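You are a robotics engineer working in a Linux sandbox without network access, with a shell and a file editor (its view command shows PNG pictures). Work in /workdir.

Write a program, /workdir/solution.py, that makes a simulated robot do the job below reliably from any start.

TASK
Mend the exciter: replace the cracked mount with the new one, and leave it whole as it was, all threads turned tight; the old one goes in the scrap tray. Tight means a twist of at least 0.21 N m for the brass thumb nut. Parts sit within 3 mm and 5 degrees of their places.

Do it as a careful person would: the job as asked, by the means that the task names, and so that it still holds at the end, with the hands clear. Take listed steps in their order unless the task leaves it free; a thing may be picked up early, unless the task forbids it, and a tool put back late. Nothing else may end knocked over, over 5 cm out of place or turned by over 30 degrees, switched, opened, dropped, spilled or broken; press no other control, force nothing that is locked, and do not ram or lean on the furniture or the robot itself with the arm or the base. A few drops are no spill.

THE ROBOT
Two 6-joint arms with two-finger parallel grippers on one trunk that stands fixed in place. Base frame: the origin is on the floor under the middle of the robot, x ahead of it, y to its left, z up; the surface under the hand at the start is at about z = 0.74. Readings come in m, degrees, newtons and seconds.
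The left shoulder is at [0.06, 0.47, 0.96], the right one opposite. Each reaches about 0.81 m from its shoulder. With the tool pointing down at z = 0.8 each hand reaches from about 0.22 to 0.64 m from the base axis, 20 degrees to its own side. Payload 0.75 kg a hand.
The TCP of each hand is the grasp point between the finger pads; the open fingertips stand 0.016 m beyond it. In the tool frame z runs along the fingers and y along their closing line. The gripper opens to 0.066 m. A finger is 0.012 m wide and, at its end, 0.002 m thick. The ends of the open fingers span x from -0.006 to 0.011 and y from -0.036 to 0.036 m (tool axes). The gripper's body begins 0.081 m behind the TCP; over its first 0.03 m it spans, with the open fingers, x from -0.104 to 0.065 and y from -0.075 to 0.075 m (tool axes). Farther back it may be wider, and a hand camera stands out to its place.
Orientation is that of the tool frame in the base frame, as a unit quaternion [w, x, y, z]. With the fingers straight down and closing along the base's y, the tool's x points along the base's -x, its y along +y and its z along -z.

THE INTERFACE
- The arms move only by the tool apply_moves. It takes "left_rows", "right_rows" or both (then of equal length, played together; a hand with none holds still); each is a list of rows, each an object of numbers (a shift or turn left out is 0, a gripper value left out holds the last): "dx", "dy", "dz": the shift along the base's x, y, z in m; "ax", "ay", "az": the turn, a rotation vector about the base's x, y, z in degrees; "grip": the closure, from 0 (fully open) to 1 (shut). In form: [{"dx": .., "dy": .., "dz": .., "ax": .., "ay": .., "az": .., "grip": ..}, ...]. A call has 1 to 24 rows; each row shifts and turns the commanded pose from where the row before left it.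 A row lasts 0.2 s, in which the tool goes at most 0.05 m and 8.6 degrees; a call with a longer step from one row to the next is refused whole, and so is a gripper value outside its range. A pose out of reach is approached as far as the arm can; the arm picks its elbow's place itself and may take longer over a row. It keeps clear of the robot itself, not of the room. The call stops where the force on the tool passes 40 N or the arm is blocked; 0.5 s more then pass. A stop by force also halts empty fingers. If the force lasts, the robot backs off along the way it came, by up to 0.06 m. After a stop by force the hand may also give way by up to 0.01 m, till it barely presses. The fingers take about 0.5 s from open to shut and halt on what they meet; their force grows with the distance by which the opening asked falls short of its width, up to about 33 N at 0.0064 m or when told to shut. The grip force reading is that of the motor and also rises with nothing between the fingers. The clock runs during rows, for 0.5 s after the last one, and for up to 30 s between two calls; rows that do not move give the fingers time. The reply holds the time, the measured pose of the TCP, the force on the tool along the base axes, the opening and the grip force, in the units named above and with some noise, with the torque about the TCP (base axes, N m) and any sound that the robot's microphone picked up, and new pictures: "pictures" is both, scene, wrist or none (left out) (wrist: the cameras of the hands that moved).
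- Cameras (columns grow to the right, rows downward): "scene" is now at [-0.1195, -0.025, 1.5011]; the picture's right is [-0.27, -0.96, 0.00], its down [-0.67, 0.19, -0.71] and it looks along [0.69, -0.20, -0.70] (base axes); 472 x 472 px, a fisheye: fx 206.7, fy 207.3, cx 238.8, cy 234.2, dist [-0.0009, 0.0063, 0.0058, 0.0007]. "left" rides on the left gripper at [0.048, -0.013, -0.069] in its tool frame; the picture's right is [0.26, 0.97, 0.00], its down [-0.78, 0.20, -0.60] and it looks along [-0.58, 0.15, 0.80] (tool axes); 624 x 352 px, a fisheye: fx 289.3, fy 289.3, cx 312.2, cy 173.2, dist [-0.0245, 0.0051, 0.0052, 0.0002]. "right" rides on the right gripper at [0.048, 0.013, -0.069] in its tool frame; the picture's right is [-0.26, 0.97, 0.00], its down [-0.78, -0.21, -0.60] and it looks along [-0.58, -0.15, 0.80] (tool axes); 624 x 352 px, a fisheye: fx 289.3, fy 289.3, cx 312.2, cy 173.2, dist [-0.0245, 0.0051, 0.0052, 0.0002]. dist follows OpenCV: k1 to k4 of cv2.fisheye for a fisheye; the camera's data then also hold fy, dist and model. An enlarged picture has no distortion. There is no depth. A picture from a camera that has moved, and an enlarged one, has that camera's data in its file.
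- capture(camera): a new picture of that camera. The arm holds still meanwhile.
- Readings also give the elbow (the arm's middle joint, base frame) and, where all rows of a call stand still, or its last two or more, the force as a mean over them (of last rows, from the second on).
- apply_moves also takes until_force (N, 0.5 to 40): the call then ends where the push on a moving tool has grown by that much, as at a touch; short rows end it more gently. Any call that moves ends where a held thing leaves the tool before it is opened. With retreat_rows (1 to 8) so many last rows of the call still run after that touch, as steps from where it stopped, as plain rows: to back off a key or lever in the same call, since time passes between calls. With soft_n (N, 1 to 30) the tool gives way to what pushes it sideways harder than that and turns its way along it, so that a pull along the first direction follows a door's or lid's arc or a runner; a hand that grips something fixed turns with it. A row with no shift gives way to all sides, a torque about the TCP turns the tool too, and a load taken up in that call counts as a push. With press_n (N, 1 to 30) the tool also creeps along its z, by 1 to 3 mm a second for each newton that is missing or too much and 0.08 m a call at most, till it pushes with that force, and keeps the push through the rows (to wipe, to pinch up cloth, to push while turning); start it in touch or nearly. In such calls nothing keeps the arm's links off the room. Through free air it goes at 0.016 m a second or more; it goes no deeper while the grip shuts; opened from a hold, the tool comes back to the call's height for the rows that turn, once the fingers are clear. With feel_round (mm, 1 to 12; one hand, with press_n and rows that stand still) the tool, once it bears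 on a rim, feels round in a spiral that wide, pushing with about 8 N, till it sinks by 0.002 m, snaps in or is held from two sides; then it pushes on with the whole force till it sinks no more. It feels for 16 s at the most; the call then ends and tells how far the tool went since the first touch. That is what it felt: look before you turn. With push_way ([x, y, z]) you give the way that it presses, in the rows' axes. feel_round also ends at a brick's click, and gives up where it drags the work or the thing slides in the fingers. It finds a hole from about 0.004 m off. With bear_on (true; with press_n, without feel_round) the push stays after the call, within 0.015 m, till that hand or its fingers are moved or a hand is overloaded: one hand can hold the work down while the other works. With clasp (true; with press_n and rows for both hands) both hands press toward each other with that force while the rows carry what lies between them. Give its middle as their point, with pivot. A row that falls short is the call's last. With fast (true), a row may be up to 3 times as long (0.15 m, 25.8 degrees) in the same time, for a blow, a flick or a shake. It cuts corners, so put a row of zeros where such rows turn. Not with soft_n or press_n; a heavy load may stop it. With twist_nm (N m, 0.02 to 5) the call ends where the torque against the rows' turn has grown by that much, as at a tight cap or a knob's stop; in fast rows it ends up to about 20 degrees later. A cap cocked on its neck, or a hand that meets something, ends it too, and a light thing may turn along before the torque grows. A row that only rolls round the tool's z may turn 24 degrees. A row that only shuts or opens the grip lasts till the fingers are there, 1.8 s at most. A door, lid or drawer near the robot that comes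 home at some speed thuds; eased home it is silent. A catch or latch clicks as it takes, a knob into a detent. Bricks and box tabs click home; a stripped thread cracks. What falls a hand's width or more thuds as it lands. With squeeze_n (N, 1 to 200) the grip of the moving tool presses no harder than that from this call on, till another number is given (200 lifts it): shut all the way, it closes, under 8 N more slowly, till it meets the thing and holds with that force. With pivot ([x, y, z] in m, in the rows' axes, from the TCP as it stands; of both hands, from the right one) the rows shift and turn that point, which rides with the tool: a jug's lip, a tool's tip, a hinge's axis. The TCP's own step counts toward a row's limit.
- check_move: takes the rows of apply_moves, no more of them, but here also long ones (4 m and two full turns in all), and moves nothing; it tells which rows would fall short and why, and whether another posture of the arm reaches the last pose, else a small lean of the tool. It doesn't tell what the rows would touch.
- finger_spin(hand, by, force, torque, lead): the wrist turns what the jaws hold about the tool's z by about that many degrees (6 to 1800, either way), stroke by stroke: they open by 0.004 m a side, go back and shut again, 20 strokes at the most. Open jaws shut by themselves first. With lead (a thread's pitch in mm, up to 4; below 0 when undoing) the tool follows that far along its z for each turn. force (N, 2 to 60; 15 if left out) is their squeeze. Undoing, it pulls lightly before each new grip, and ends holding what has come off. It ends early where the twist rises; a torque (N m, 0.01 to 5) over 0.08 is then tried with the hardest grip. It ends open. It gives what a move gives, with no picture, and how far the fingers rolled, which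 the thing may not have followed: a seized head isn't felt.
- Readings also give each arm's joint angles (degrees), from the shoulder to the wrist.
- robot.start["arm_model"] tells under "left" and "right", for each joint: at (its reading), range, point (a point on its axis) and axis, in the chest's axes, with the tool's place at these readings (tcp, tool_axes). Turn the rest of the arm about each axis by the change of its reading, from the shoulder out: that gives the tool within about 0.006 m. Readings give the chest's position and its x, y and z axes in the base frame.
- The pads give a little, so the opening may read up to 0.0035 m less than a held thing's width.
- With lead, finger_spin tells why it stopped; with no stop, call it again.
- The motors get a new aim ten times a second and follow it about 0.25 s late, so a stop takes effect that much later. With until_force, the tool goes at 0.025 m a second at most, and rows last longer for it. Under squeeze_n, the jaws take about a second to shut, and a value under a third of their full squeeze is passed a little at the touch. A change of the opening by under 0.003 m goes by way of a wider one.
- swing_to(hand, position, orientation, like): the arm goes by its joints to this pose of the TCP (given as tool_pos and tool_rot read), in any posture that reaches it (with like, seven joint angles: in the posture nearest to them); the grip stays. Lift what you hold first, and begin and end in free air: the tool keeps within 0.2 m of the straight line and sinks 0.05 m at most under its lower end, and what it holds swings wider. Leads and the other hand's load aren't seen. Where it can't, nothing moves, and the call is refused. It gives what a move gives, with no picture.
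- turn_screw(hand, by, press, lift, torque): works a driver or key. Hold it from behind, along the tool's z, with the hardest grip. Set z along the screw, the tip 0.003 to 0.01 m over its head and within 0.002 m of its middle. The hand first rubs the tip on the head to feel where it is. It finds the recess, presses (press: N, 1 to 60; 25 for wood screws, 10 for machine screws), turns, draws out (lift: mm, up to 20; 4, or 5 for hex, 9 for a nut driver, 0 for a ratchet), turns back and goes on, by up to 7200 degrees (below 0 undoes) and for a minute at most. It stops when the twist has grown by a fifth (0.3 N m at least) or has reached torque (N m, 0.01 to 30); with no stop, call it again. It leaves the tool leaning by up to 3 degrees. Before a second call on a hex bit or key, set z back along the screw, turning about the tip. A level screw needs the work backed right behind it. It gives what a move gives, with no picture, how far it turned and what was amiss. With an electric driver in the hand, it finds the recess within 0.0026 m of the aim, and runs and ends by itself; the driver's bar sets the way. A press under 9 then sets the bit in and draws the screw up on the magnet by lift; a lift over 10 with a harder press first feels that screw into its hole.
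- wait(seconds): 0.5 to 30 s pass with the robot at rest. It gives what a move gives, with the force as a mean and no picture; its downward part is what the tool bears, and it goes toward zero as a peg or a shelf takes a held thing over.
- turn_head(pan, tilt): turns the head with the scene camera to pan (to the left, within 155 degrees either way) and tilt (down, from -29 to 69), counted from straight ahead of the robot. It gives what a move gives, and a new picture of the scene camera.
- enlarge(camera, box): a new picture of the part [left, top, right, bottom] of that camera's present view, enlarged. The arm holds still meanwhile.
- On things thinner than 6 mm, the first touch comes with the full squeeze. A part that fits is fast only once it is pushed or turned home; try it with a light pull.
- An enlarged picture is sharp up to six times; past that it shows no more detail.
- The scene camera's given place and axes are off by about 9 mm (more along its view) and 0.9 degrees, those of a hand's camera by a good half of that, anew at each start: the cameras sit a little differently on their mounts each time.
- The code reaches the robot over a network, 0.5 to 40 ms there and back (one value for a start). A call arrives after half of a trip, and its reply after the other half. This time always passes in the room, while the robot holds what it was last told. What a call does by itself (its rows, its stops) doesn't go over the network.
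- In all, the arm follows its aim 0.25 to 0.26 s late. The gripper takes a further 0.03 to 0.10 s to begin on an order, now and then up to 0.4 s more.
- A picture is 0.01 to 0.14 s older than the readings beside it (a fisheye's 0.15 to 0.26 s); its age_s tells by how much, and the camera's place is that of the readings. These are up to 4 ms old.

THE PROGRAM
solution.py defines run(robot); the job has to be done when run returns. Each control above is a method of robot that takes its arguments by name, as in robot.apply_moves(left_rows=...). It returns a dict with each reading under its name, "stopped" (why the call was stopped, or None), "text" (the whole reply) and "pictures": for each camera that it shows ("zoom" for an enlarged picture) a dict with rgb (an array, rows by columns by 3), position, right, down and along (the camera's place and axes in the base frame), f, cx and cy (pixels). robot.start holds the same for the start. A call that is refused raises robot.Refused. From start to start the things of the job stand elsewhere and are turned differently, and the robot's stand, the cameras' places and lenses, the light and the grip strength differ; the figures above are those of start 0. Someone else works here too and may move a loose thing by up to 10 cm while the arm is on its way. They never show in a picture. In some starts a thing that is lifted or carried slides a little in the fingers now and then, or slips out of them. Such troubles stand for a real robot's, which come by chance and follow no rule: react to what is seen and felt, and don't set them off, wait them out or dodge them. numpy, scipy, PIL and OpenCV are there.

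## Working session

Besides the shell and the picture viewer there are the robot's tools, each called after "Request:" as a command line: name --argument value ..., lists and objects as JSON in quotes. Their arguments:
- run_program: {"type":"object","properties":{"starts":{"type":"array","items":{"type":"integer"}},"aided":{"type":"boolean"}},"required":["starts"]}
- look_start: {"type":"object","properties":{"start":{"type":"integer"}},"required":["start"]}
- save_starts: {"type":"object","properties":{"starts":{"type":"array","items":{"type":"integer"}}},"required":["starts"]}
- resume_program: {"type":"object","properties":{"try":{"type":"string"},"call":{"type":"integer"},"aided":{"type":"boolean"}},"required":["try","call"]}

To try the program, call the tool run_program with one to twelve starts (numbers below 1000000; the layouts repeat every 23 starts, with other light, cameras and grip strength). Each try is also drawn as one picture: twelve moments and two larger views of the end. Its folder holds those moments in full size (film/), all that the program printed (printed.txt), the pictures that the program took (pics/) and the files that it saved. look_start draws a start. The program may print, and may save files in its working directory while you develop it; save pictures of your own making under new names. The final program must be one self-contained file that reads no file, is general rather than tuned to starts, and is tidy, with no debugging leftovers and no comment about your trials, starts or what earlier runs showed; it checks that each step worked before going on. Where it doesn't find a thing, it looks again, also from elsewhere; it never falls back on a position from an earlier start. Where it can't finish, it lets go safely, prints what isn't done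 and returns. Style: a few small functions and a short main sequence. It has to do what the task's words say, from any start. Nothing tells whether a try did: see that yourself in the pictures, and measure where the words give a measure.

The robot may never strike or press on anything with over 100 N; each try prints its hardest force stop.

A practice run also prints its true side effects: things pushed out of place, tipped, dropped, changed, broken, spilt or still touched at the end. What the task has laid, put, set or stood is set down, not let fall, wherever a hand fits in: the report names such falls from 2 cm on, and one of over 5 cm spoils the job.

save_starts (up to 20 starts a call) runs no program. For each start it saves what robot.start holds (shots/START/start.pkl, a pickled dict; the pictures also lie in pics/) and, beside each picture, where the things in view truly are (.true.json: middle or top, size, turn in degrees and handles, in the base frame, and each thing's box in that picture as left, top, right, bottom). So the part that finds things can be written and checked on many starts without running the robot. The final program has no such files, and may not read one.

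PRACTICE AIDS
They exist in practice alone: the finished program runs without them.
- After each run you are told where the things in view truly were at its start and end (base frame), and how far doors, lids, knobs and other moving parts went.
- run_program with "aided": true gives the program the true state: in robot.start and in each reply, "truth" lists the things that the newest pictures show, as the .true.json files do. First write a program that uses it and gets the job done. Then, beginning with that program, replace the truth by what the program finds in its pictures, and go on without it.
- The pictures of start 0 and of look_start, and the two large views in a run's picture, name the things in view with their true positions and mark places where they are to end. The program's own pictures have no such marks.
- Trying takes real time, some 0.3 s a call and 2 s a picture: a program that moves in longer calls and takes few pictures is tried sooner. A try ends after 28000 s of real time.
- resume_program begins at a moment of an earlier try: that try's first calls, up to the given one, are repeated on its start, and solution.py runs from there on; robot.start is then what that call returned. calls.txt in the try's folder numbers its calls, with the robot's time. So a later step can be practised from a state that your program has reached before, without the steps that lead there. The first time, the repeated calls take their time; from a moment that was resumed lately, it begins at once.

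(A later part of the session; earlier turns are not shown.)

```bash
cd /workdir; ls dev; cat dev/build.sh; wc -l dev/p*.py dev/dbg.py
```

```text
base.py
build.sh
dbg.py
e1.py
e10.py
e11.py
e12.py
e13.py
e14.py
e15.py
e16.py
e17.py
e2.py
e3.py
e4.py
e5.py
e6.py
e7.py
e8.py
e9.py
loc.pkl
m.png
m2.png
mont.py
old_p4_hand.txt
old_x3.txt
p1_geom.py
p2_view.py
p3_parts.py
p4_hand.py
p5_scene.py
p6_plan.py
p7_work.py
plot.py
t1.py
t10.py
t11.py
t12.py
t13.py
t2.out
t2.py
t3.out
t3.py
t4.py
t5.py
t6.py
t7.py
t8.py
t9.py
vt.py
x1.py
x2.py
x3.py
#!/bin/bash
# build.sh [checkpoint file|-] [last step] [extra files]: development build
cd /workdir/dev; r=${1:--}; s=${2:-99}; shift; shift
{ cat p[0-9]_*.py dbg.py; echo "RESUME, STOP = '${r/#-/}', $s"; for f in "$@"; do cat $f; done; } > ../solution.py
python -m py_compile ../solution.py
   90 dev/p1_geom.py
  148 dev/p2_view.py
   56 dev/p3_parts.py
  243 dev/p4_hand.py
  232 dev/p5_scene.py
   95 dev/p6_plan.py
  292 dev/p7_work.py
   17 dev/plot.py
   70 dev/dbg.py
 1243 total
```

```bash
cd /workdir/dev; cat p1_geom.py p2_view.py p3_parts.py
```

```text
from collections import namedtuple
from itertools import product
from operator import itemgetter

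import cv2
import numpy as np
from scipy.spatial import ConvexHull
from scipy.spatial.transform import Rotation

# ---------------------------------------------------------------- poses (4 x 4, metres and degrees)


def turn(vector):
    return Rotation.from_rotvec(vector, degrees=True).as_matrix()


def angles(matrix):
    return Rotation.from_matrix(matrix[:3, :3]).as_rotvec(degrees=True)


def pose(place=(0, 0, 0), axes=np.eye(3)):
    matrix = np.eye(4)
    matrix[:3, :3], matrix[:3, 3] = axes, place
    return matrix


def carry(frame, points):
    return np.asarray(points) @ frame[:3, :3].T + frame[:3, 3]


def nudged(frame, step):
    """The frame shifted by step[:3] and turned about its origin by step[3:], both in the outer axes."""
    return pose(frame[:3, 3] + step[:3], turn(step[3:]) @ frame[:3, :3])


def raised(frame, height):
    return pose(frame[:3, 3] + [0, 0, height], frame[:3, :3])


def heading_of(vector):
    return np.degrees(np.arctan2(vector[1], vector[0]))


def tilt_of(frame):
    return np.degrees(np.arccos(np.clip(frame[2, 2], -1, 1)))


def offset(frame, origin):
    """The step that takes origin to frame."""
    return np.r_[frame[:3, 3] - origin[:3, 3], angles(frame[:3, :3] @ origin[:3, :3].T)]


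inv, norm, first = np.linalg.inv, np.linalg.norm, itemgetter(0)


class Solid:
    """A convex piece of a thing, given by its corners."""

    def __init__(self, corners, drawn=True):
        hull = ConvexHull(corners)
        self.drawn = drawn
        self.planes, face = np.unique(hull.equations.round(6) + 0.0, axis=0, return_inverse=True)
        edges = [(*np.delete(simplex, k), face[i], face[j]) for i, simplex in enumerate(hull.simplices)
                 for k, j in enumerate(hull.neighbors[i]) if face[i] < face[j]]
        edges = np.array(edges)
        self.ends, self.sides = hull.points[edges[:, :2]], edges[:, 2:]
        self.sharp = np.einsum("ij,ij->i", *self.planes[self.sides.T, :3]) < 0.8

    def outline(self, eye):
        """The edges that face the eye: the silhouette and the creases."""
        facing = (self.planes @ np.r_[eye, 1] > 0)[self.sides].sum(1)
        return self.ends[(facing == 1) | (facing == 2) & self.sharp]

    def hides(self, eye, points, skin=0.0003):
        start = self.planes @ np.r_[eye, 1] + skin
        slope = (points - eye) @ self.planes[:, :3].T
        cross = -start / np.where(np.abs(slope) < 1e-12, 1e-12, slope)
        enter = np.where(slope < 0, cross, 0).max(1)
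        return enter < np.where(slope >= 0, cross, 1).min(1).clip(max=1)


def box(x, y, low, high, at=(0, 0)):
    return Solid([(at[0] + a * x / 2, at[1] + b * y / 2, z) for a in (-1, 1) for b in (-1, 1) for z in (low, high)])


def lathe(*rings, at=(0, 0), lying=None):
    """A round solid through rings of (radius, height); lying puts its axis along y at that height."""
    spoke = np.linspace(0, 2 * np.pi, 32, endpoint=False)
    points = np.array([(at[0] + r * np.cos(a), at[1] + r * np.sin(a), h) for r, h in rings for a in spoke])
    return Solid(points if lying is None else points[:, [0, 2, 1]] + [0, 0, lying])


class View:
    """One picture, with its lens and its edges."""

    def __init__(self, picture):
        self.rgb, self.screens, self.share = picture["rgb"], [], 0
        self.focal = np.array([picture["f"], picture.get("fy", picture["f"])])
        self.centre, self.dist = np.array([picture["cx"], picture["cy"]]), picture.get("dist")
        axes = np.array([picture["right"], picture["down"], picture["along"]]).T
        self.pose = pose(picture["position"], Rotation.from_matrix(axes).as_matrix())
        self.lab = cv2.cvtColor(self.rgb.astype(np.float32) / 255, cv2.COLOR_RGB2Lab)
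        smooth = cv2.GaussianBlur(self.lab, (0, 0), 0.8)
        gx, gy = cv2.Sobel(smooth, -1, 1, 0, scale=0.125), cv2.Sobel(smooth, -1, 0, 1, scale=0.125)
        self.slopes = np.dstack([gx, gy])
        field = np.dstack([(gx * gx - gy * gy).sum(2), 2 * (gx * gy).sum(2)])
        self.field = field / (norm(field, axis=2, keepdims=True) + 3.0 ** 2)

    def project(self, points):
        """Pixels of points given in the camera's frame."""
        flat, depth = points[..., :2], points[..., 2:]
        if self.dist is None:
            return flat / np.maximum(depth, 1e-4) * self.focal + self.centre
        radius = norm(flat, axis=-1, keepdims=True) + 1e-12
        theta = np.arctan2(radius, depth)
        return flat / radius * theta * np.polyval([*self.dist[::-1], 1], theta ** 2) * self.focal + self.centre

    def sample(self, image, pixels):
        pixels = np.float32(pixels)
        return cv2.remap(image, pixels[..., 0], pixels[..., 1], cv2.INTER_LINEAR)

    def contour(self, things, screens=(), spacing=3.0):
        """Points and directions along the visible edges of things, a list of (solids, frame)."""
        eye, points, ways = self.pose[:3, 3], [], []
        for solids, frame in things:
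            ends = carry(frame, np.vstack([s.outline(carry(inv(frame), eye)) for s in solids if s.drawn]))
            span = ends[:, 1] - ends[:, 0]
            sight = ends.mean(1) - eye
            seen = norm(np.cross(span, sight), axis=1) / (sight ** 2).sum(1) * self.focal[0]
            mark = np.arange(0.5, seen.sum() / spacing) * spacing
            edge = np.searchsorted(np.cumsum(seen), mark)
            points.append(ends[edge, 1] - span[edge] * ((np.cumsum(seen)[edge] - mark) / seen[edge])[:, None])
            ways.append(span[edge] / norm(span[edge], axis=1, keepdims=True))
        points, ways = np.vstack(points), np.vstack(ways)
        local = carry(inv(self.pose), points)
        pixels = self.project(local)
        keep = (pixels > 3).all(1) & (pixels < np.array(self.rgb.shape[1::-1]) - 4).all(1)
        keep &= local[:, 2] > 0.5 * norm(local, axis=1)
        points, ways = points[keep], ways[keep]
        for solids, frame in [*things, *screens]:
            back = inv(frame)
            for solid in solids:
                keep = ~solid.hides(carry(back, eye), carry(back, points))
                points, ways = points[keep], ways[keep]
        return points, ways

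    def flow(self, points, ways, pivot):
        """Pixels of edge points, the edges' normals, and how the pixels move with a step about the pivot."""
        back = inv(self.pose)
        pixels = self.project(carry(back, points))
        shift = np.stack([self.project(carry(back, points + 1e-5 * e)) - pixels for e in np.eye(3)], -1) / 1e-5
        along = np.einsum("nij,nj->ni", shift, ways)
        normals = along[:, ::-1] * [1, -1] / norm(along, axis=1, keepdims=True)
        return pixels, normals, np.concatenate([shift, np.radians(np.cross((points - pivot)[:, None], shift))], 2)

    def support(self, field, pixels, normals):
        """For each row of pixels, how well the edges there agree with these normals."""
        double = np.c_[normals[:, 0] ** 2 - normals[:, 1] ** 2, 2 * normals.prod(1)]
        return self.sample(field, pixels).reshape(len(pixels), -1) @ double.ravel() / len(normals)

    def unexplained(self, things, blur):
        """The edges that do not belong to these things."""
        field = self.field.copy()
        for pixel in self.project(carry(inv(self.pose), self.contour(things, spacing=1.5)[0])) if things else []:
            cv2.circle(field, pixel.round().astype(int).tolist(), 2, (0, 0), -1)
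        return cv2.GaussianBlur(field, (0, 0), blur)

    def scan(self, field, things, frame, places):
        """The place, among these, where things that ride on a frame lie best on edges: its score and the frame."""
        points, ways = self.contour([(solids, frame @ place) for solids, place in things])
        if len(points) < 12:
            return 0, frame
        points, ways = points[::len(points) // 70 + 1], ways[::len(points) // 70 + 1]
        shifts = places - frame[:3, 3] * [1, 1, 0]
        pixels = self.project(carry(inv(self.pose), points + shifts[:, None]))
        scores = self.support(field, pixels, self.flow(points, ways, frame[:3, 3])[1])
        return scores.max(), pose(shifts[scores.argmax()]) @ frame

    def search(self, pixels, normals, motion, spread):
        """The step, within about spread, that lays most of the contour on edges."""
        rng = np.random.default_rng(0)
        motion = motion @ spread
        steps = rng.normal(size=(3000, 6))
        steps[0] = 0
        across = np.einsum("ni,nij->nj", normals, motion)
        reach = np.sqrt((across ** 2).sum(1).mean())
        blur = max(reach / 3, 1.5)
        while True:
            field = cv2.GaussianBlur(self.field, (0, 0), blur)
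            shape = np.linalg.cholesky(inv(across.T @ across / len(across) / blur ** 2 + 4 * np.eye(6)))
            for _ in range(4):
                moved = pixels + (steps @ motion.reshape(-1, 6).T).reshape(len(steps), -1, 2)
                score = self.support(field, moved, normals) * (1 - 0.01 * (steps ** 2).sum(1))
                best = steps[np.argsort(-score)[:60]]
                steps = np.vstack([best, np.repeat(best, 10, 0) + rng.normal(size=(600, 6)) @ shape.T * 0.5])
            if blur <= 1.5:
                return spread @ best[0]
            blur = max(blur / 1.7, 1.5)

    def nearest_edges(self, pixels, normals, reach):
        """How far along each normal the nearest clear edge lies, and how clear it is (0 to 1)."""
        marks = np.arange(-reach - 1, reach + 1.1, 0.5)
        line = pixels[:, None] + marks[:, None] * normals[:, None]
        slope = sum(self.sample(self.slopes[..., 3 * k:3 * k + 3], line) * normals[:, None, None, k] for k in (0, 1))
        size = norm(slope, axis=2)
        left, middle, right = size[:, :-2], size[:, 1:-1], size[:, 2:]
        merit = np.sqrt(middle) * ((middle > left) & (middle >= right)) * np.exp(-(marks[1:-1] / reach) ** 2)
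        rows, peak = np.arange(len(pixels)), merit.argmax(1)
        left, middle, right = left[rows, peak], middle[rows, peak], right[rows, peak]
        finer = 0.25 * (right - left) / np.maximum(2 * middle - left - right, 1e-6)
        return marks[peak + 1] + finer.clip(-0.3, 0.3), (merit.max(1) > 0) * middle ** 2 / (middle ** 2 + 1.5 ** 2)

    def fit(self, things, frame, spread, screens=()):
        """Where things that ride on one frame are: the frame, its covariance and the share of matching edges.

        The frame is sought within spread: six standard deviations, or a matrix of them.
        """
        spread = np.diag(spread) if np.ndim(spread) == 1 else spread
        guess, information, share = frame, inv(spread @ spread.T), 0.0
        prior = information
        for reach in (None, None, 4, 3, 2, 2):
            points, ways = self.contour([(solids, frame @ place) for solids, place in things], screens)
            if len(points) < 12:
                return guess, inv(prior), 0.0
            pixels, normals, motion = self.flow(points, ways, frame[:3, 3])
            if reach is None:
                some = slice(None, None, len(points) // 300 + 1)
                width = spread if frame is guess else spread / 4
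                frame = nudged(frame, self.search(pixels[some], normals[some], motion[some], width))
                continue
            miss, clear = self.nearest_edges(pixels, normals, reach)
            across, step = np.einsum("ni,nij->nj", normals, motion), np.zeros(6)
            for _ in range(6):
                match = clear / (1 + ((miss - across @ step) / (0.3 * reach)) ** 2) ** 2
                information = across.T * (0.5 * match) @ across + prior
                step = np.linalg.solve(information, across.T @ (0.5 * match * miss) - prior @ offset(frame, guess))
            frame, share = nudged(frame, step), np.mean(clear * (np.abs(miss - across @ step) < 1))
        return frame, inv(information), share


# ---------------------------------------------------------------- shapes, each standing on its own origin

def finger(side):
    """The wedge at the end of a finger and the rest of it, with the inner face of the tip at y = 0."""
    wedge = [(-2.6, 0, 16), (7.6, 0, 16), (-2.6, 2.2, 16), (7.2, 2.2, 16),
             (-18.4, 4.4, -28.7), (16, 4.4, -28.7), (-18.4, 20.7, -28.7), (16.4, 20.7, -28.7)]
    root = [(x, y, z) for z, xs, ys in ((-26, (-19, 17), (3, 21)), (-45, (-26, 30), (4, 28)), (-80, (-28, 30), (4, 28)))
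            for x in xs for y in ys]
    scale = np.array([1, side, 1]) / 1000
    return [Solid(wedge * scale), Solid(root * scale, drawn=False)]


def bore(height, y=0):
    return lathe((0.0045, 0), (0.0045, height), at=(0, y))


FINGERS = {side: finger(side) for side in (1, -1)}
STUDS = {"left": 0.078, "right": -0.078}
STUD_TOP = 0.079
SEATS = {"mount": 0.014, "platform": 0.038, "bush": 0.046, "nut": 0.061}
SHAPES = {
    "board": [box(0.27, 0.66, -0.012, 0, at=(0.035, 0))],
    "bed": [box(0.1, 0.23, 0, 0.0136)],
    "studs": [lathe((0.004, 0.014), (0.004, 0.0778), (0.003, STUD_TOP), at=(0, y)) for y in STUDS.values()],
    "nut": [lathe((0.008, 0), (0.008, 0.005)), lathe((0.0148, 0.005), (0.0148, 0.015)), bore(0.015)],
    "bush": [lathe((0.015, 0), (0.015, 0.015)), bore(0.015)],
    "mount": [lathe((0.02, 0), (0.02, 0.024)), bore(0.024)],
    "platform": [box(0.052, 0.2, 0, 0.008), *[bore(0.008, y) for y in STUDS.values()], box(0.03, 0.034, 0.008, 0.018),
                 lathe((0.019, -0.022), (0.021, -0.02), (0.021, 0.02), (0.019, 0.022), lying=0.034),
                 lathe((0.012, -0.032), (0.012, 0.032), lying=0.028)],
    "tray": [*[box(0.003, 0.12, 0, 0.03, at=(x, 0)) for x in (-0.0485, 0.0485)],
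             *[box(0.1, 0.003, 0, 0.03, at=(0, y)) for y in (-0.0585, 0.0585)], box(0.094, 0.114, 0, 0.004)],
}


class Part:
    """A thing with its place on whatever carries it: the bed, a hand or, with None, the bench."""

    def __init__(self, name, place, on=None):
        self.name, self.kind, self.place, self.on = name, name.split()[-1], place, on

    def frame(self):
        return self.place if self.on is None else self.on.frame() @ self.place

    def set(self, frame, on):
        self.place, self.on = frame if on is None else inv(on.frame()) @ frame, on

    def thing(self):
        return SHAPES[self.kind], self.frame()

    def distance(self, points):
        """How far the points are from it at least; below zero inside it."""
        local = carry(inv(self.frame()), points)
        return np.min([(local @ s.planes[:, :3].T + s.planes[:, 3]).max(1) for s in SHAPES[self.kind]], 0)
```

```bash
cd /workdir/dev; cat p4_hand.py p5_scene.py
```

```text
# ---------------------------------------------------------------- the arms

OPEN = 0.066
TIP = np.array([0.002, 0, 0.016])
DOWN = np.diag([-1.0, 1.0, -1.0])
SAG = np.array([0, -1.7, -0.65, 0, 0, 0])
FRICTION = np.array([0.12, 1.45, 0.5, 0.2, 0.35, 0.4])
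LOAD = np.array([0, -0.8, -0.5, 0, 0, 0])
JOINTS, NO_SHOULDER, LIGHT = [0, 1, 2, 3, 4, 5], [0, 2, 3, 4, 5], [0, 3, 4, 5]


class Hand:
    """One arm. Its poses are in the bed's frame, corrected by what its camera has seen."""

    def __init__(self, robot, side, base):
        self.robot, self.side, self.base = robot, side, base
        model, chest = robot.start["arm_model"][side], np.array(robot.start["chest position"])
        self.used = np.any(model["axis"], axis=1)
        self.home, self.pivots = np.array(model["at"])[self.used], np.array(model["point"])[self.used] + chest
        self.axes = np.array(model["axis"])[self.used]
        self.axes /= norm(self.axes, axis=1, keepdims=True)
        self.tool = pose(model["tcp"] + chest, Rotation.from_matrix(np.transpose(model["tool_axes"])).as_matrix())
        self.error = np.zeros(18)
        self.doubt = np.diag(np.square([1, 0.7, 0.7, 2.5, 2.5, 3.5, 0.015, 0.015, 0.012, 0.1, 0.1, 1.5,
                                        0.0015, 0.001, 0.0015, 0.3, 0.3, 0.3]))
        self.sag, self.friction, self.load = SAG.copy(), FRICTION.copy(), None
        self.read(robot.start)
        self.order, self.synced, self.camera = self.reading, False, None

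    def chain(self, joints):
        """The tool's pose at these joint angles, and its step for a degree of each joint."""
        link, axes, pivots = np.eye(4), [], []
        for axis, pivot, matrix in zip(self.axes, self.pivots, turn(self.axes * (joints - self.home)[:, None])):
            axes.append(link[:3, :3] @ axis)
            pivots.append(carry(link, pivot))
            link = link @ pose(pivot - matrix @ pivot, matrix)
        tool = link @ self.tool
        return tool, np.vstack([np.radians(np.cross(axes, tool[:3, 3] - np.array(pivots))).T, np.transpose(axes)])

    def solve(self, goal, joints, free=JOINTS):
        """The joint angles that come nearest to a pose; the light joints alone cannot mind its height."""
        weights, joints = np.array([1000, 1000, 1000 * (free != LIGHT), 0.3, 0.3, 1.5]), joints.copy()
        for _ in range(40):
            tool, jacobian = self.chain(joints)
            miss = offset(goal, tool) * weights
            step = np.linalg.lstsq(jacobian[:, free] * weights[:, None], miss, rcond=None)[0]
            joints[free] += step / max(1, np.abs(step).max() / 10)
            if np.abs(step).max() < 1e-3:
                return joints
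        raise Trouble(f"a pose is out of the {self.side} arm's reach")

    def frame(self, error=None):
        """Where the tool is."""
        error = self.error if error is None else error
        return nudged(self.base, error[6:12]) @ self.chain(self.joints + error[:6])[0] @ nudged(np.eye(4), error[12:])

    def joints_for(self, goal, near, free=JOINTS):
        goal = inv(nudged(self.base, self.error[6:12])) @ goal @ inv(nudged(np.eye(4), self.error[12:]))
        return self.solve(goal, near + self.error[:6], free) - self.error[:6]

    def read(self, reply):
        w, x, y, z = reply[f"{self.side}_tool_rot"]
        self.reading = pose(reply[f"{self.side}_tool_pos"], Rotation.from_quat([x, y, z, w]).as_matrix())
        self.joints = self.solve(self.reading, np.array(reply[f"{self.side}_joint angles"])[self.used])
        self.gap, self.reply = reply[f"{self.side}_finger_gap"], reply

    def lead(self, joints, ways=0):
        """The command that brings the joints to these angles from these sides, against weight and friction."""
        lag = self.sag + self.friction * ways
        lag[1] *= abs(self.chain(joints)[1][2, 1]) / np.radians(0.6)
        return self.chain(joints + lag + (0 if self.load is None else self.load))[0]

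    def learn(self, before, aim, ways):
        """Correct the sag and the friction of the joints that have moved by how far they fell short."""
        short = (aim - self.joints).clip(-1, 1) * (ways * (self.joints - before) > 0.3)
        if self.load is None:
            self.sag += 0.25 * short
            self.friction = (self.friction + 0.1 * short * ways).clip(0.5 * FRICTION, 2 * FRICTION)
        else:
            self.load += 0.4 * short

    def sync(self):
        """Give the arm a command that is exactly known, as it is not at the start or after a stop."""
        self.order = self.lead(self.joints)
        like = np.zeros(len(self.used))
        like[self.used] = self.joints
        self.read(self.robot.swing_to(hand=self.side, position=self.order[:3, 3].tolist(), like=like.tolist(),
                                      orientation=np.roll(Rotation.from_matrix(self.order[:3, :3]).as_quat(), 1).tolist()))
        self.synced = not self.reply["stopped"]

    def play(self, orders, **options):
        """Command the arm through a list of poses and gaps. False if the call was stopped."""
        rows = []
        for order in orders:
            if np.ndim(order) == 0:
                rows.append({"grip": float(np.clip(1 - order / OPEN, 0, 1))})
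                continue
            step = offset(order, self.order).round(7)
            rolls = norm(step[:3]) < 1e-6 and norm(np.cross(step[3:], order[:3, 2])) < 1e-3
            count = int(max(norm(step[:3]) / 0.045, norm(step[3:]) / (23 if rolls else 8.2))) + 1
            rows += [dict(zip(("dx", "dy", "dz", "ax", "ay", "az"), (step / count).tolist()))] * count
            self.order = order
        for row in range(0, len(rows), 24):
            self.read(self.robot.apply_moves(**{f"{self.side}_rows": rows[row:row + 24]}, **options))
            if self.reply["stopped"]:
                note("STOPPED", self.reply["stopped"])  # DBG
                self.order, self.synced = self.reading, False
                return False
        return True

    def move(self, goal, pace=0.025, touching=False):
        """Go straight to a pose, ending slowly.

        The shoulder moves in jerks and cannot raise a load, so the other joints stand in for it then.
        """
        start, before = self.frame(), self.joints
        step, joints, orders = offset(goal, start), before, []
        length, left = max(norm(step[:3]), norm(step[3:]) / 280), [0]
        while left[-1] <= length:
            left.append(left[-1] + min(pace, 0.001 + 0.6 * left[-1]))
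        spared = length < 0.05 and abs(self.joints_for(goal, before)[1] - before[1]) < 1.3
        for share in 1 - np.array(left[-2::-1]) / left[-1]:
            joints, last = self.joints_for(nudged(start, step * share), joints), joints
            if spared or self.load is not None and joints[1] < last[1]:
                joints = self.joints_for(nudged(start, step * share), last, NO_SHOULDER)
            ways = np.sign((joints - last).round(2))
            orders.append(self.lead(joints, ways))
        if not self.play(orders + orders[-1:]):
            raise Trouble(f"the {self.side} hand was {self.reply['stopped']}")
        if not touching:
            self.learn(before, joints, ways)
        note('   mv', self.side[0], 'S' if spared else '-', 'short', joints - self.joints, 'ways', ways[1:3], 'dq', (self.joints - before)[1:3], 'q3 %.0f' % joints[2], 'sag', self.sag[[1, 2, 4]], 'fr', self.friction[[1, 2, 4]], 'miss', offset(goal, self.frame()) * MM, '' if self.load is None else self.load)  # DBG

    def settle(self, goal, across, height, tries=6):
        """Bring the tool within these distances of a pose by small steps, with the shoulder at rest."""
        extra = np.zeros(6)
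        for k in range(tries):
            miss = offset(goal, self.frame())
            if norm(miss[:2]) < across and abs(miss[2]) < height:
                break
            aim = self.joints_for(goal, self.joints, LIGHT if abs(miss[2]) < height else NO_SHOULDER)
            ways = np.sign((aim - self.joints).round(1))
            self.play([self.lead(aim + extra, ways)] * 2)
            extra += 0.5 * (aim - self.joints).clip(-0.6, 0.6) * np.abs(ways)
        miss = offset(goal, self.frame())
        note('   settle', k, miss * MM)  # DBG
        return norm(miss[:2]) < 2 * across and abs(miss[2]) < 2 * height

    def rub(self, goal, radius, twist=0):
        """Press gently toward a pose while the light joints circle round it."""
        centre = self.joints_for(goal, self.joints, NO_SHOULDER)
        joints, orders = self.joints, []
        for k, size in enumerate([0.5] + [1] * 8 + [0.5, 0]):
            step = np.array([radius * np.cos(k * np.pi / 4), radius * np.sin(k * np.pi / 4), 0, 0, 0, twist * np.sin(k * 2.2)])
            joints, last = self.joints_for(nudged(goal, size * step), centre, LIGHT), joints
            orders += [self.lead(joints, np.where([1, 0, 0, 1, 1, 1], np.sign((joints - last).round(2)), [0, 0, 1, 0, 0, 0]))]
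        self.play(orders)

    def relax(self):
        """Take all push off the joints, so that the arm rests where it is."""
        self.play([self.lead(self.joints)])

    def rolled(self, degrees):
        """The arm's command, turned about the hand's own axis."""
        return self.order @ pose(axes=turn([0, 0, degrees]))

    def grip(self, gap, **options):
        self.play([gap, self.order], **options)
        return self.gap

    def fingers(self, tool):
        return [(FINGERS[side], tool @ pose((0, side * self.gap / 2, 0))) for side in (1, -1)]

    def calibrate(self):
        """Find the camera's place on the hand from the open fingers in its picture."""
        view = View(self.robot.capture(camera=self.side)["pictures"][self.side])
        view.pose = inv(self.reading) @ view.pose
        tool, _, share = view.fit(self.fingers(np.eye(4)), np.eye(4), [0.006, 0.004, 0.007, 0.3, 0.3, 0.3])
        note('cal', self.side, share)  # DBG
        if share < 0.5:
            raise Trouble(f"the {self.side} hand's camera does not show its fingers")
        self.camera = inv(tool) @ view.pose

    def look(self, things, screens=()):
        """Take a picture and learn from the known things in it where the hand is."""
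        self.read(self.robot.apply_moves(**{f"{self.side}_rows": [{}]}, pictures="wrist"))
        view, tool = View(self.reply["pictures"][self.side]), self.frame()
        view.pose = tool @ self.camera
        sizes = np.sqrt(np.diag(self.doubt)) / 100
        effect = np.transpose([offset(self.frame(self.error + e), tool) for e in np.diag(sizes)]) / sizes
        self.doubt[12:, 12:] += np.diag(np.square([0.0003] * 3 + [0.05] * 3))
        prior = effect @ self.doubt @ effect.T
        room = np.linalg.cholesky(prior + np.diag(np.square([0.0015] * 3 + [0.4] * 3)))
        anchor = pose(tool[:3, 3])
        found, blur, share = view.fit([(solids, inv(anchor) @ frame) for solids, frame in things], anchor, room,
                                      [*self.fingers(tool), *screens])
        seen = offset(anchor @ inv(found) @ tool, tool)
        if share > 0.45:
            gain = self.doubt @ effect.T @ inv(prior + blur)
            self.error, self.doubt = self.error + gain @ seen, self.doubt - gain @ effect @ self.doubt
        view.pose, view.screens, view.share = self.frame() @ self.camera, self.fingers(self.frame()), share
        note("look", self.side, seen * MM, share)  # DBG
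        return view

    def shoulder(self):
        return carry(self.base, self.pivots[1])

    def bearing(self, point):
        return heading_of(point - self.shoulder())

    def distance(self, point):
        return norm((point - self.shoulder())[..., :2], axis=-1)

    def stretch(self, tool):
        """How far the wrist is from the shoulder."""
        return norm(carry(tool, [0, 0, -0.2]) - self.shoulder())

    def slopes(self, tool):
        """By how many degrees the upper arm, the forearm and the hand rise."""
        arm = carry(tool, [0, 0, -0.2]) - self.shoulder()
        line, fold = np.arctan2(arm[2], norm(arm[:2])), np.arccos(min(norm(arm) / 0.606, 1))
        return np.degrees([line + fold, line - fold, np.arctan2(tool[2, 2], tool[:2, 2] @ arm[:2] / norm(arm[:2]))])


class Trouble(Exception):
    """A step has not worked."""


def tool_at(point, heading, lean):
    """The tool's pose with the middle of the fingertips at a point, leaning back from a heading."""
    axes = turn([0, 0, heading]) @ turn([0, -lean, 0]) @ DOWN
    return pose(np.subtract(point, axes @ TIP), axes)


def hand_points(gap):
    """Points on the fingers, the camera and the near end of the gripper's body, in the tool's frame."""
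    fingers = [(x, side * (gap * 500 + y), 16 - d) for d in (0, 8, 16, 25, 35, 45, 60) for side in (1, -1)
               for x in (-3 - 0.35 * d, 2, 8 + 0.2 * d) for y in (0.1 * d, 2 + 0.41 * d)]
    camera = [(x, y, -55) for x in (30, 50, 70) for y in (-35, -12, 12, 35)]
    body = [(x, y, -81) for x in range(-100, 71, 17) for y in range(-75, 76, 15)]
    return np.array(fingers + camera + body) / 1000


# ---------------------------------------------------------------- what lies where

BOARD_TOP = 0.752
FLAT = np.array([0.003, 0.003, 0.0003, 0.05, 0.05, 1])
HELD = np.array([0.002, 0.002, 0.002, 3, 3, 1])
LOOSE = np.array([0.004, 0.004, 0.004, 6, 6, 3])
CLEAR = 0.11


class Lost(Trouble):
    """A thing is not where it was thought to be."""

    def __init__(self, part):
        super().__init__(f"the {part.name} is not where it was")
        self.part = part


def grid(centre, reach, step):
    xs, ys = (np.arange(-r, r + 1e-6, step) for r in reach)
    return np.array([(centre[0] + x, centre[1] + y, 0) for x in xs for y in ys])


def attitudes(kind):
    """The ways in which a thing may have come to rest on the level z = 0."""
    if kind not in ("nut", "bush", "mount"):
        return [pose(axes=turn([0, 0, heading])) for heading in range(-90, 90, 6)]
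    corners = np.vstack([solid.ends[:, 0] for solid in SHAPES[kind]])
    tilts = [(0, 0), *[(25, heading) for heading in range(0, 360, 90)]]
    tilts += [(90, heading) for heading in range(0, 360 if kind == "nut" else 180, 30)] + [(180, 0)] * (kind == "nut")
    frames = [pose(axes=turn([0, 0, heading]) @ turn([0, tilt, 0])) for tilt, heading in tilts]
    return [raised(frame, -carry(frame, corners)[:, 2].min()) for frame in frames]


def levelled(frame, height):
    return pose([*frame[:2, 3], height], turn([0, 0, heading_of(frame[:3, 0])]))


class Scene:
    """The two hands and the things on the bench, in the frame that the exciter's bed had at the start."""

    def __init__(self, robot):
        self.robot, self.head, self.wide = robot, pose((0, 0, -BOARD_TOP)), None
        self.hands = [Hand(robot, side, self.head) for side in STUDS]
        self.board, self.bed = Part("board", pose()), Part("bed", pose())
        self.platform = Part("platform", pose((0, 0, SEATS["platform"])), self.bed)
        self.mounts, self.bushes, self.nuts = (
            [Part(f"{side} {kind}", pose((0, y, SEATS[kind])), self.bed) for side, y in STUDS.items()]
            for kind in ("mount", "bush", "nut"))
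        self.studs, self.tray, self.spare = Part("studs", pose(), self.bed), Part("tray", None), Part("new mount", None)
        self.parts = [self.board, self.bed, self.studs, self.platform, *self.mounts, *self.bushes, *self.nuts]

    def others(self, *parts):
        return [p for p in self.parts if p not in parts and p.on not in parts]

    def group(self, part):
        """The shapes of a part and of what it carries, with their places on it."""
        return [(SHAPES[part.kind], pose())] + [(SHAPES[p.kind], p.place) for p in self.parts if p.on is part]

    def held(self, hand):
        return next((part for part in self.parts if part.on is hand), None)

    def ground(self, points, part):
        """The points, set down on whatever lies under them."""
        points = points * [1, 1, 0]
        heights, under = np.full(len(points), -0.012), self.others(part, self.studs)
        for level in (0, 0.004, *SEATS.values()):
            heights[np.min([p.distance(points + [0, 0, level - 0.001]) for p in under], 0) < 0] = level
        return points + heights[:, None] * [0, 0, 1]

    def travel(self, hand, goal):
        """Go to a pose over the top of everything."""
        part = self.held(hand)
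        floor = CLEAR + (TIP[2] if part is None else hand.frame()[2, 3] - part.frame()[2, 3])
        if hand.frame()[2, 3] < floor - 0.01:
            hand.move(raised(hand.frame(), floor - hand.frame()[2, 3]))
        hand.sync()
        if goal[2, 3] < floor - 0.005:
            hand.move(raised(goal, floor - goal[2, 3]))
        hand.move(goal)

    def clear(self, busy=None):
        """Move the empty hands, but for a busy one, out of the way and out of the head's view."""
        for hand in self.hands:
            side = np.sign(STUDS[hand.side])
            rest = hand.base @ tool_at([0.3, 0.4 * side, 1.0], -10 * side, 0)
            if hand is not busy and not self.held(hand) and norm(offset(rest, hand.frame())[:3]) > 0.03:
                hand.move(raised(hand.frame(), max(0.03, 0.15 - hand.frame()[2, 3])))
                hand.move(rest, pace=0.04)

    def look(self, hand, *unsure):
        """A picture from a hand, placed by the things whose places are known."""
        unsure = [*unsure, *[p for p in self.parts if isinstance(p.on, Hand)]]
        return hand.look([p.thing() for p in self.others(*unsure)], [p.thing() for p in unsure])

    def look_down(self, hand, point, *unsure):
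        """A picture of a point from high above it, or from as near as the hand reaches."""
        bearing = hand.bearing(point)
        reach = np.clip(hand.distance(point) - 0.08, 0.3, 0.54)
        self.travel(hand, tool_at(hand.shoulder() * [1, 1, 0] + turn([0, 0, bearing]) @ [reach, 0, 0.16], bearing, 10))
        return self.look(hand, *unsure)

    def use(self, hand):
        """Make room for a hand, which gets its bearings when it is first used."""
        self.clear(hand)
        if hand.camera is None:
            hand.calibrate()
            for x, y in ((0, 0), (0, 0.08), (0, -0.08), (-0.06, 0), (0.06, 0)):
                if self.look_down(hand, carry(self.bed.frame(), [x, y, 0])).share > 0.5:
                    return hand
            raise Trouble(f"the {hand.side} hand's camera does not show the exciter")
        return hand

    def locate(self, view, part, spread=None):
        """Bring a part's place up to date from a picture. False if it does not show there."""
        if spread is None:
            spread = HELD if isinstance(part.on, Hand) else FLAT if tilt_of(part.frame()) < 5 else LOOSE
        for width in (1, 2.5):
            screens = [*view.screens, *[p.thing() for p in self.others(part)]]
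            frame, _, share = view.fit(self.group(part), part.frame(), spread * width, screens)
            note('  locate', part.name, offset(frame, part.frame()) * MM, '->', frame[:3, 3] * 1e3, share)  # DBG
            if share > 0.5:
                part.set(frame, part.on)
                return True
        return False

    def watch(self, hand, *parts):
        """Look with a hand's camera and make sure that these parts are about where they were."""
        view = self.look(hand, *[part for part in parts if part is not self.bed])
        for part in parts:
            if not self.locate(view, part):
                shot(self, view, 'lost')  # DBG
                raise Lost(part)
        shot(self, view, parts[-1].kind)  # DBG
        return view

    def zoom(self, centre, reach):
        """An enlarged picture of a patch of the bench from the head."""
        corners = [(centre[0] + x, centre[1] + y, z) for x in (-reach[0], reach[0]) for y in (-reach[1], reach[1])
                   for z in (0, 0.05)]
        pixels = self.wide.project(carry(inv(self.head @ self.wide.pose), corners))
        pixels = pixels.clip(0, np.array(self.wide.rgb.shape[1::-1]) - 1).astype(int)
        picture = self.robot.enlarge(camera="scene", box=[*pixels.min(0).tolist(), *pixels.max(0).tolist()])
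        view = View(picture["pictures"]["zoom"])
        view.pose = self.head @ view.pose
        return view

    def survey(self, centre, reach, *unsure):
        """An enlarged picture, placed by the things whose places are known."""
        view = self.zoom(centre, reach)
        frame, _, share = view.fit([p.thing() for p in self.others(*unsure)], pose(), [0.002] * 3 + [0.2] * 3)
        if share > 0.5:
            view.pose = inv(frame) @ view.pose
        return view

    def find_exciter(self):
        """Find the exciter on its board, and count all places from its bed."""
        self.clear()
        for pan in (0, 25, -25):
            self.wide = View(self.robot.turn_head(pan=pan, tilt=50)["pictures"]["scene"])
            centre = turn([0, 0, pan]) @ [0.52, 0, 0]
            view = self.zoom(centre, (0.2, 0.48))
            field, places = view.unexplained([], 2), grid(centre, (0.2, 0.4), 0.007)
            frames = [pose(centre, turn([0, 0, heading])) for heading in range(-90, 90, 10)]
            frame = max((view.scan(field, self.group(self.bed), f, places) for f in frames), key=first)[1]
            frame, _, share = view.fit([p.thing() for p in self.parts], frame, [0.008, 0.008, 0.01, 1, 1, 4])
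            note('exciter', frame[:3, 3] * 1e3, share)  # DBG
            if share > 0.6:
                eye = view.pose[:3, 3]
                level = pose(eye, turn(np.degrees(np.cross(frame[:3, 2], [0, 0, 1])))) @ pose(-eye) @ frame
                for hand in self.hands:
                    hand.base = inv(level) @ self.head
                self.head = inv(frame) @ self.head
                return
        raise Trouble("the exciter is not to be seen")

    def seek(self, view, part, centre, reach):
        """The best match for a part in a patch of a picture: its share of edges and its frame."""
        known = [p.thing() for p in self.others(part)] + view.screens
        field, places = view.unexplained(known, view.focal[0] * 0.002 / norm(view.pose[:3, 3] - centre)), grid(centre, reach, 0.003)
        places, matches = self.ground(places, part), []
        guesses = [view.scan(field, self.group(part), pose(centre * [1, 1, 0]) @ a, places) for a in attitudes(part.kind)]
        for score, guess in sorted(guesses, key=first)[-4:]:
            frame, _, share = view.fit(self.group(part), guess, LOOSE, known)
            if tilt_of(frame) < 8:
                level = self.ground(frame[None, :3, 3], part)[0, 2]
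                level = level if abs(level - frame[2, 3]) < 0.005 else frame[2, 3]
                frame, _, share = view.fit(self.group(part), levelled(frame, level), FLAT, known)
            note('  seek', part.name, score, share, frame[:3, 3] * 1e3, tilt_of(frame))  # DBG
            matches.append((min(share, 3 * score), frame))
        return max(matches, key=first)

    def views(self, part):
        """Pictures in which to seek a part: round its last place and all over the board, from the head and a hand."""
        patches = [np.array([0, y, 0]) for y in (0.24, -0.24, 0)]
        if part.place is not None:
            patches.insert(0, part.frame()[:3, 3] * [1, 1, 0])
        self.clear()
        for centre in patches:
            yield self.survey(centre, (0.19, 0.17), part), centre, (0.17, 0.15)
        around = grid(patches[0], (0.05, 0.06), 0.1)
        for centre in [patches[0], *around, *grid((0.03, 0), (0.06, 0.24), 0.12)]:
            hand = min(self.hands, key=lambda hand: hand.distance(centre) - bool(self.held(hand)))
            yield self.look_down(self.use(hand), centre, part), centre, (0.08, 0.1)

    def find(self, part):
        """Seek a part until it shows."""
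        for view, centre, reach in self.views(part):
            share, frame = self.seek(view, part, centre, reach)
            if share > 0.7:
                part.set(frame, None)
                self.parts += [part] * (part not in self.parts)
                shot(self, view, 'found')  # DBG
                return
            shot(self, view, 'sought')  # DBG
        raise Trouble(f"the {part.name} is not to be seen")

    def cracked(self):
        """The one of the two mounts whose rubber is not the sound blue."""
        self.clear()
        view = self.survey(self.bed.frame()[:3, 3], (0.08, 0.14))
        blues = []
        for mount in self.mounts:
            facing = heading_of(view.pose[:3, 3] - mount.frame()[:3, 3])
            side = [turn([0, 0, facing + a]) @ [0.018, 0, z] for a in range(-50, 51, 10) for z in (0.004, 0.008, 0.012)]
            pixels = view.project(carry(inv(view.pose), mount.frame()[:3, 3] + np.array(side)))
            blues.append(-np.median(view.sample(view.lab, pixels[None])[..., 2]))
        note('blue', np.array(blues)); shot(self, view, 'mounts')  # DBG
        if np.ptp(blues) < 5:
            raise Trouble("the cracked mount cannot be told from the sound one")
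        return self.mounts[np.argmin(blues)]
```

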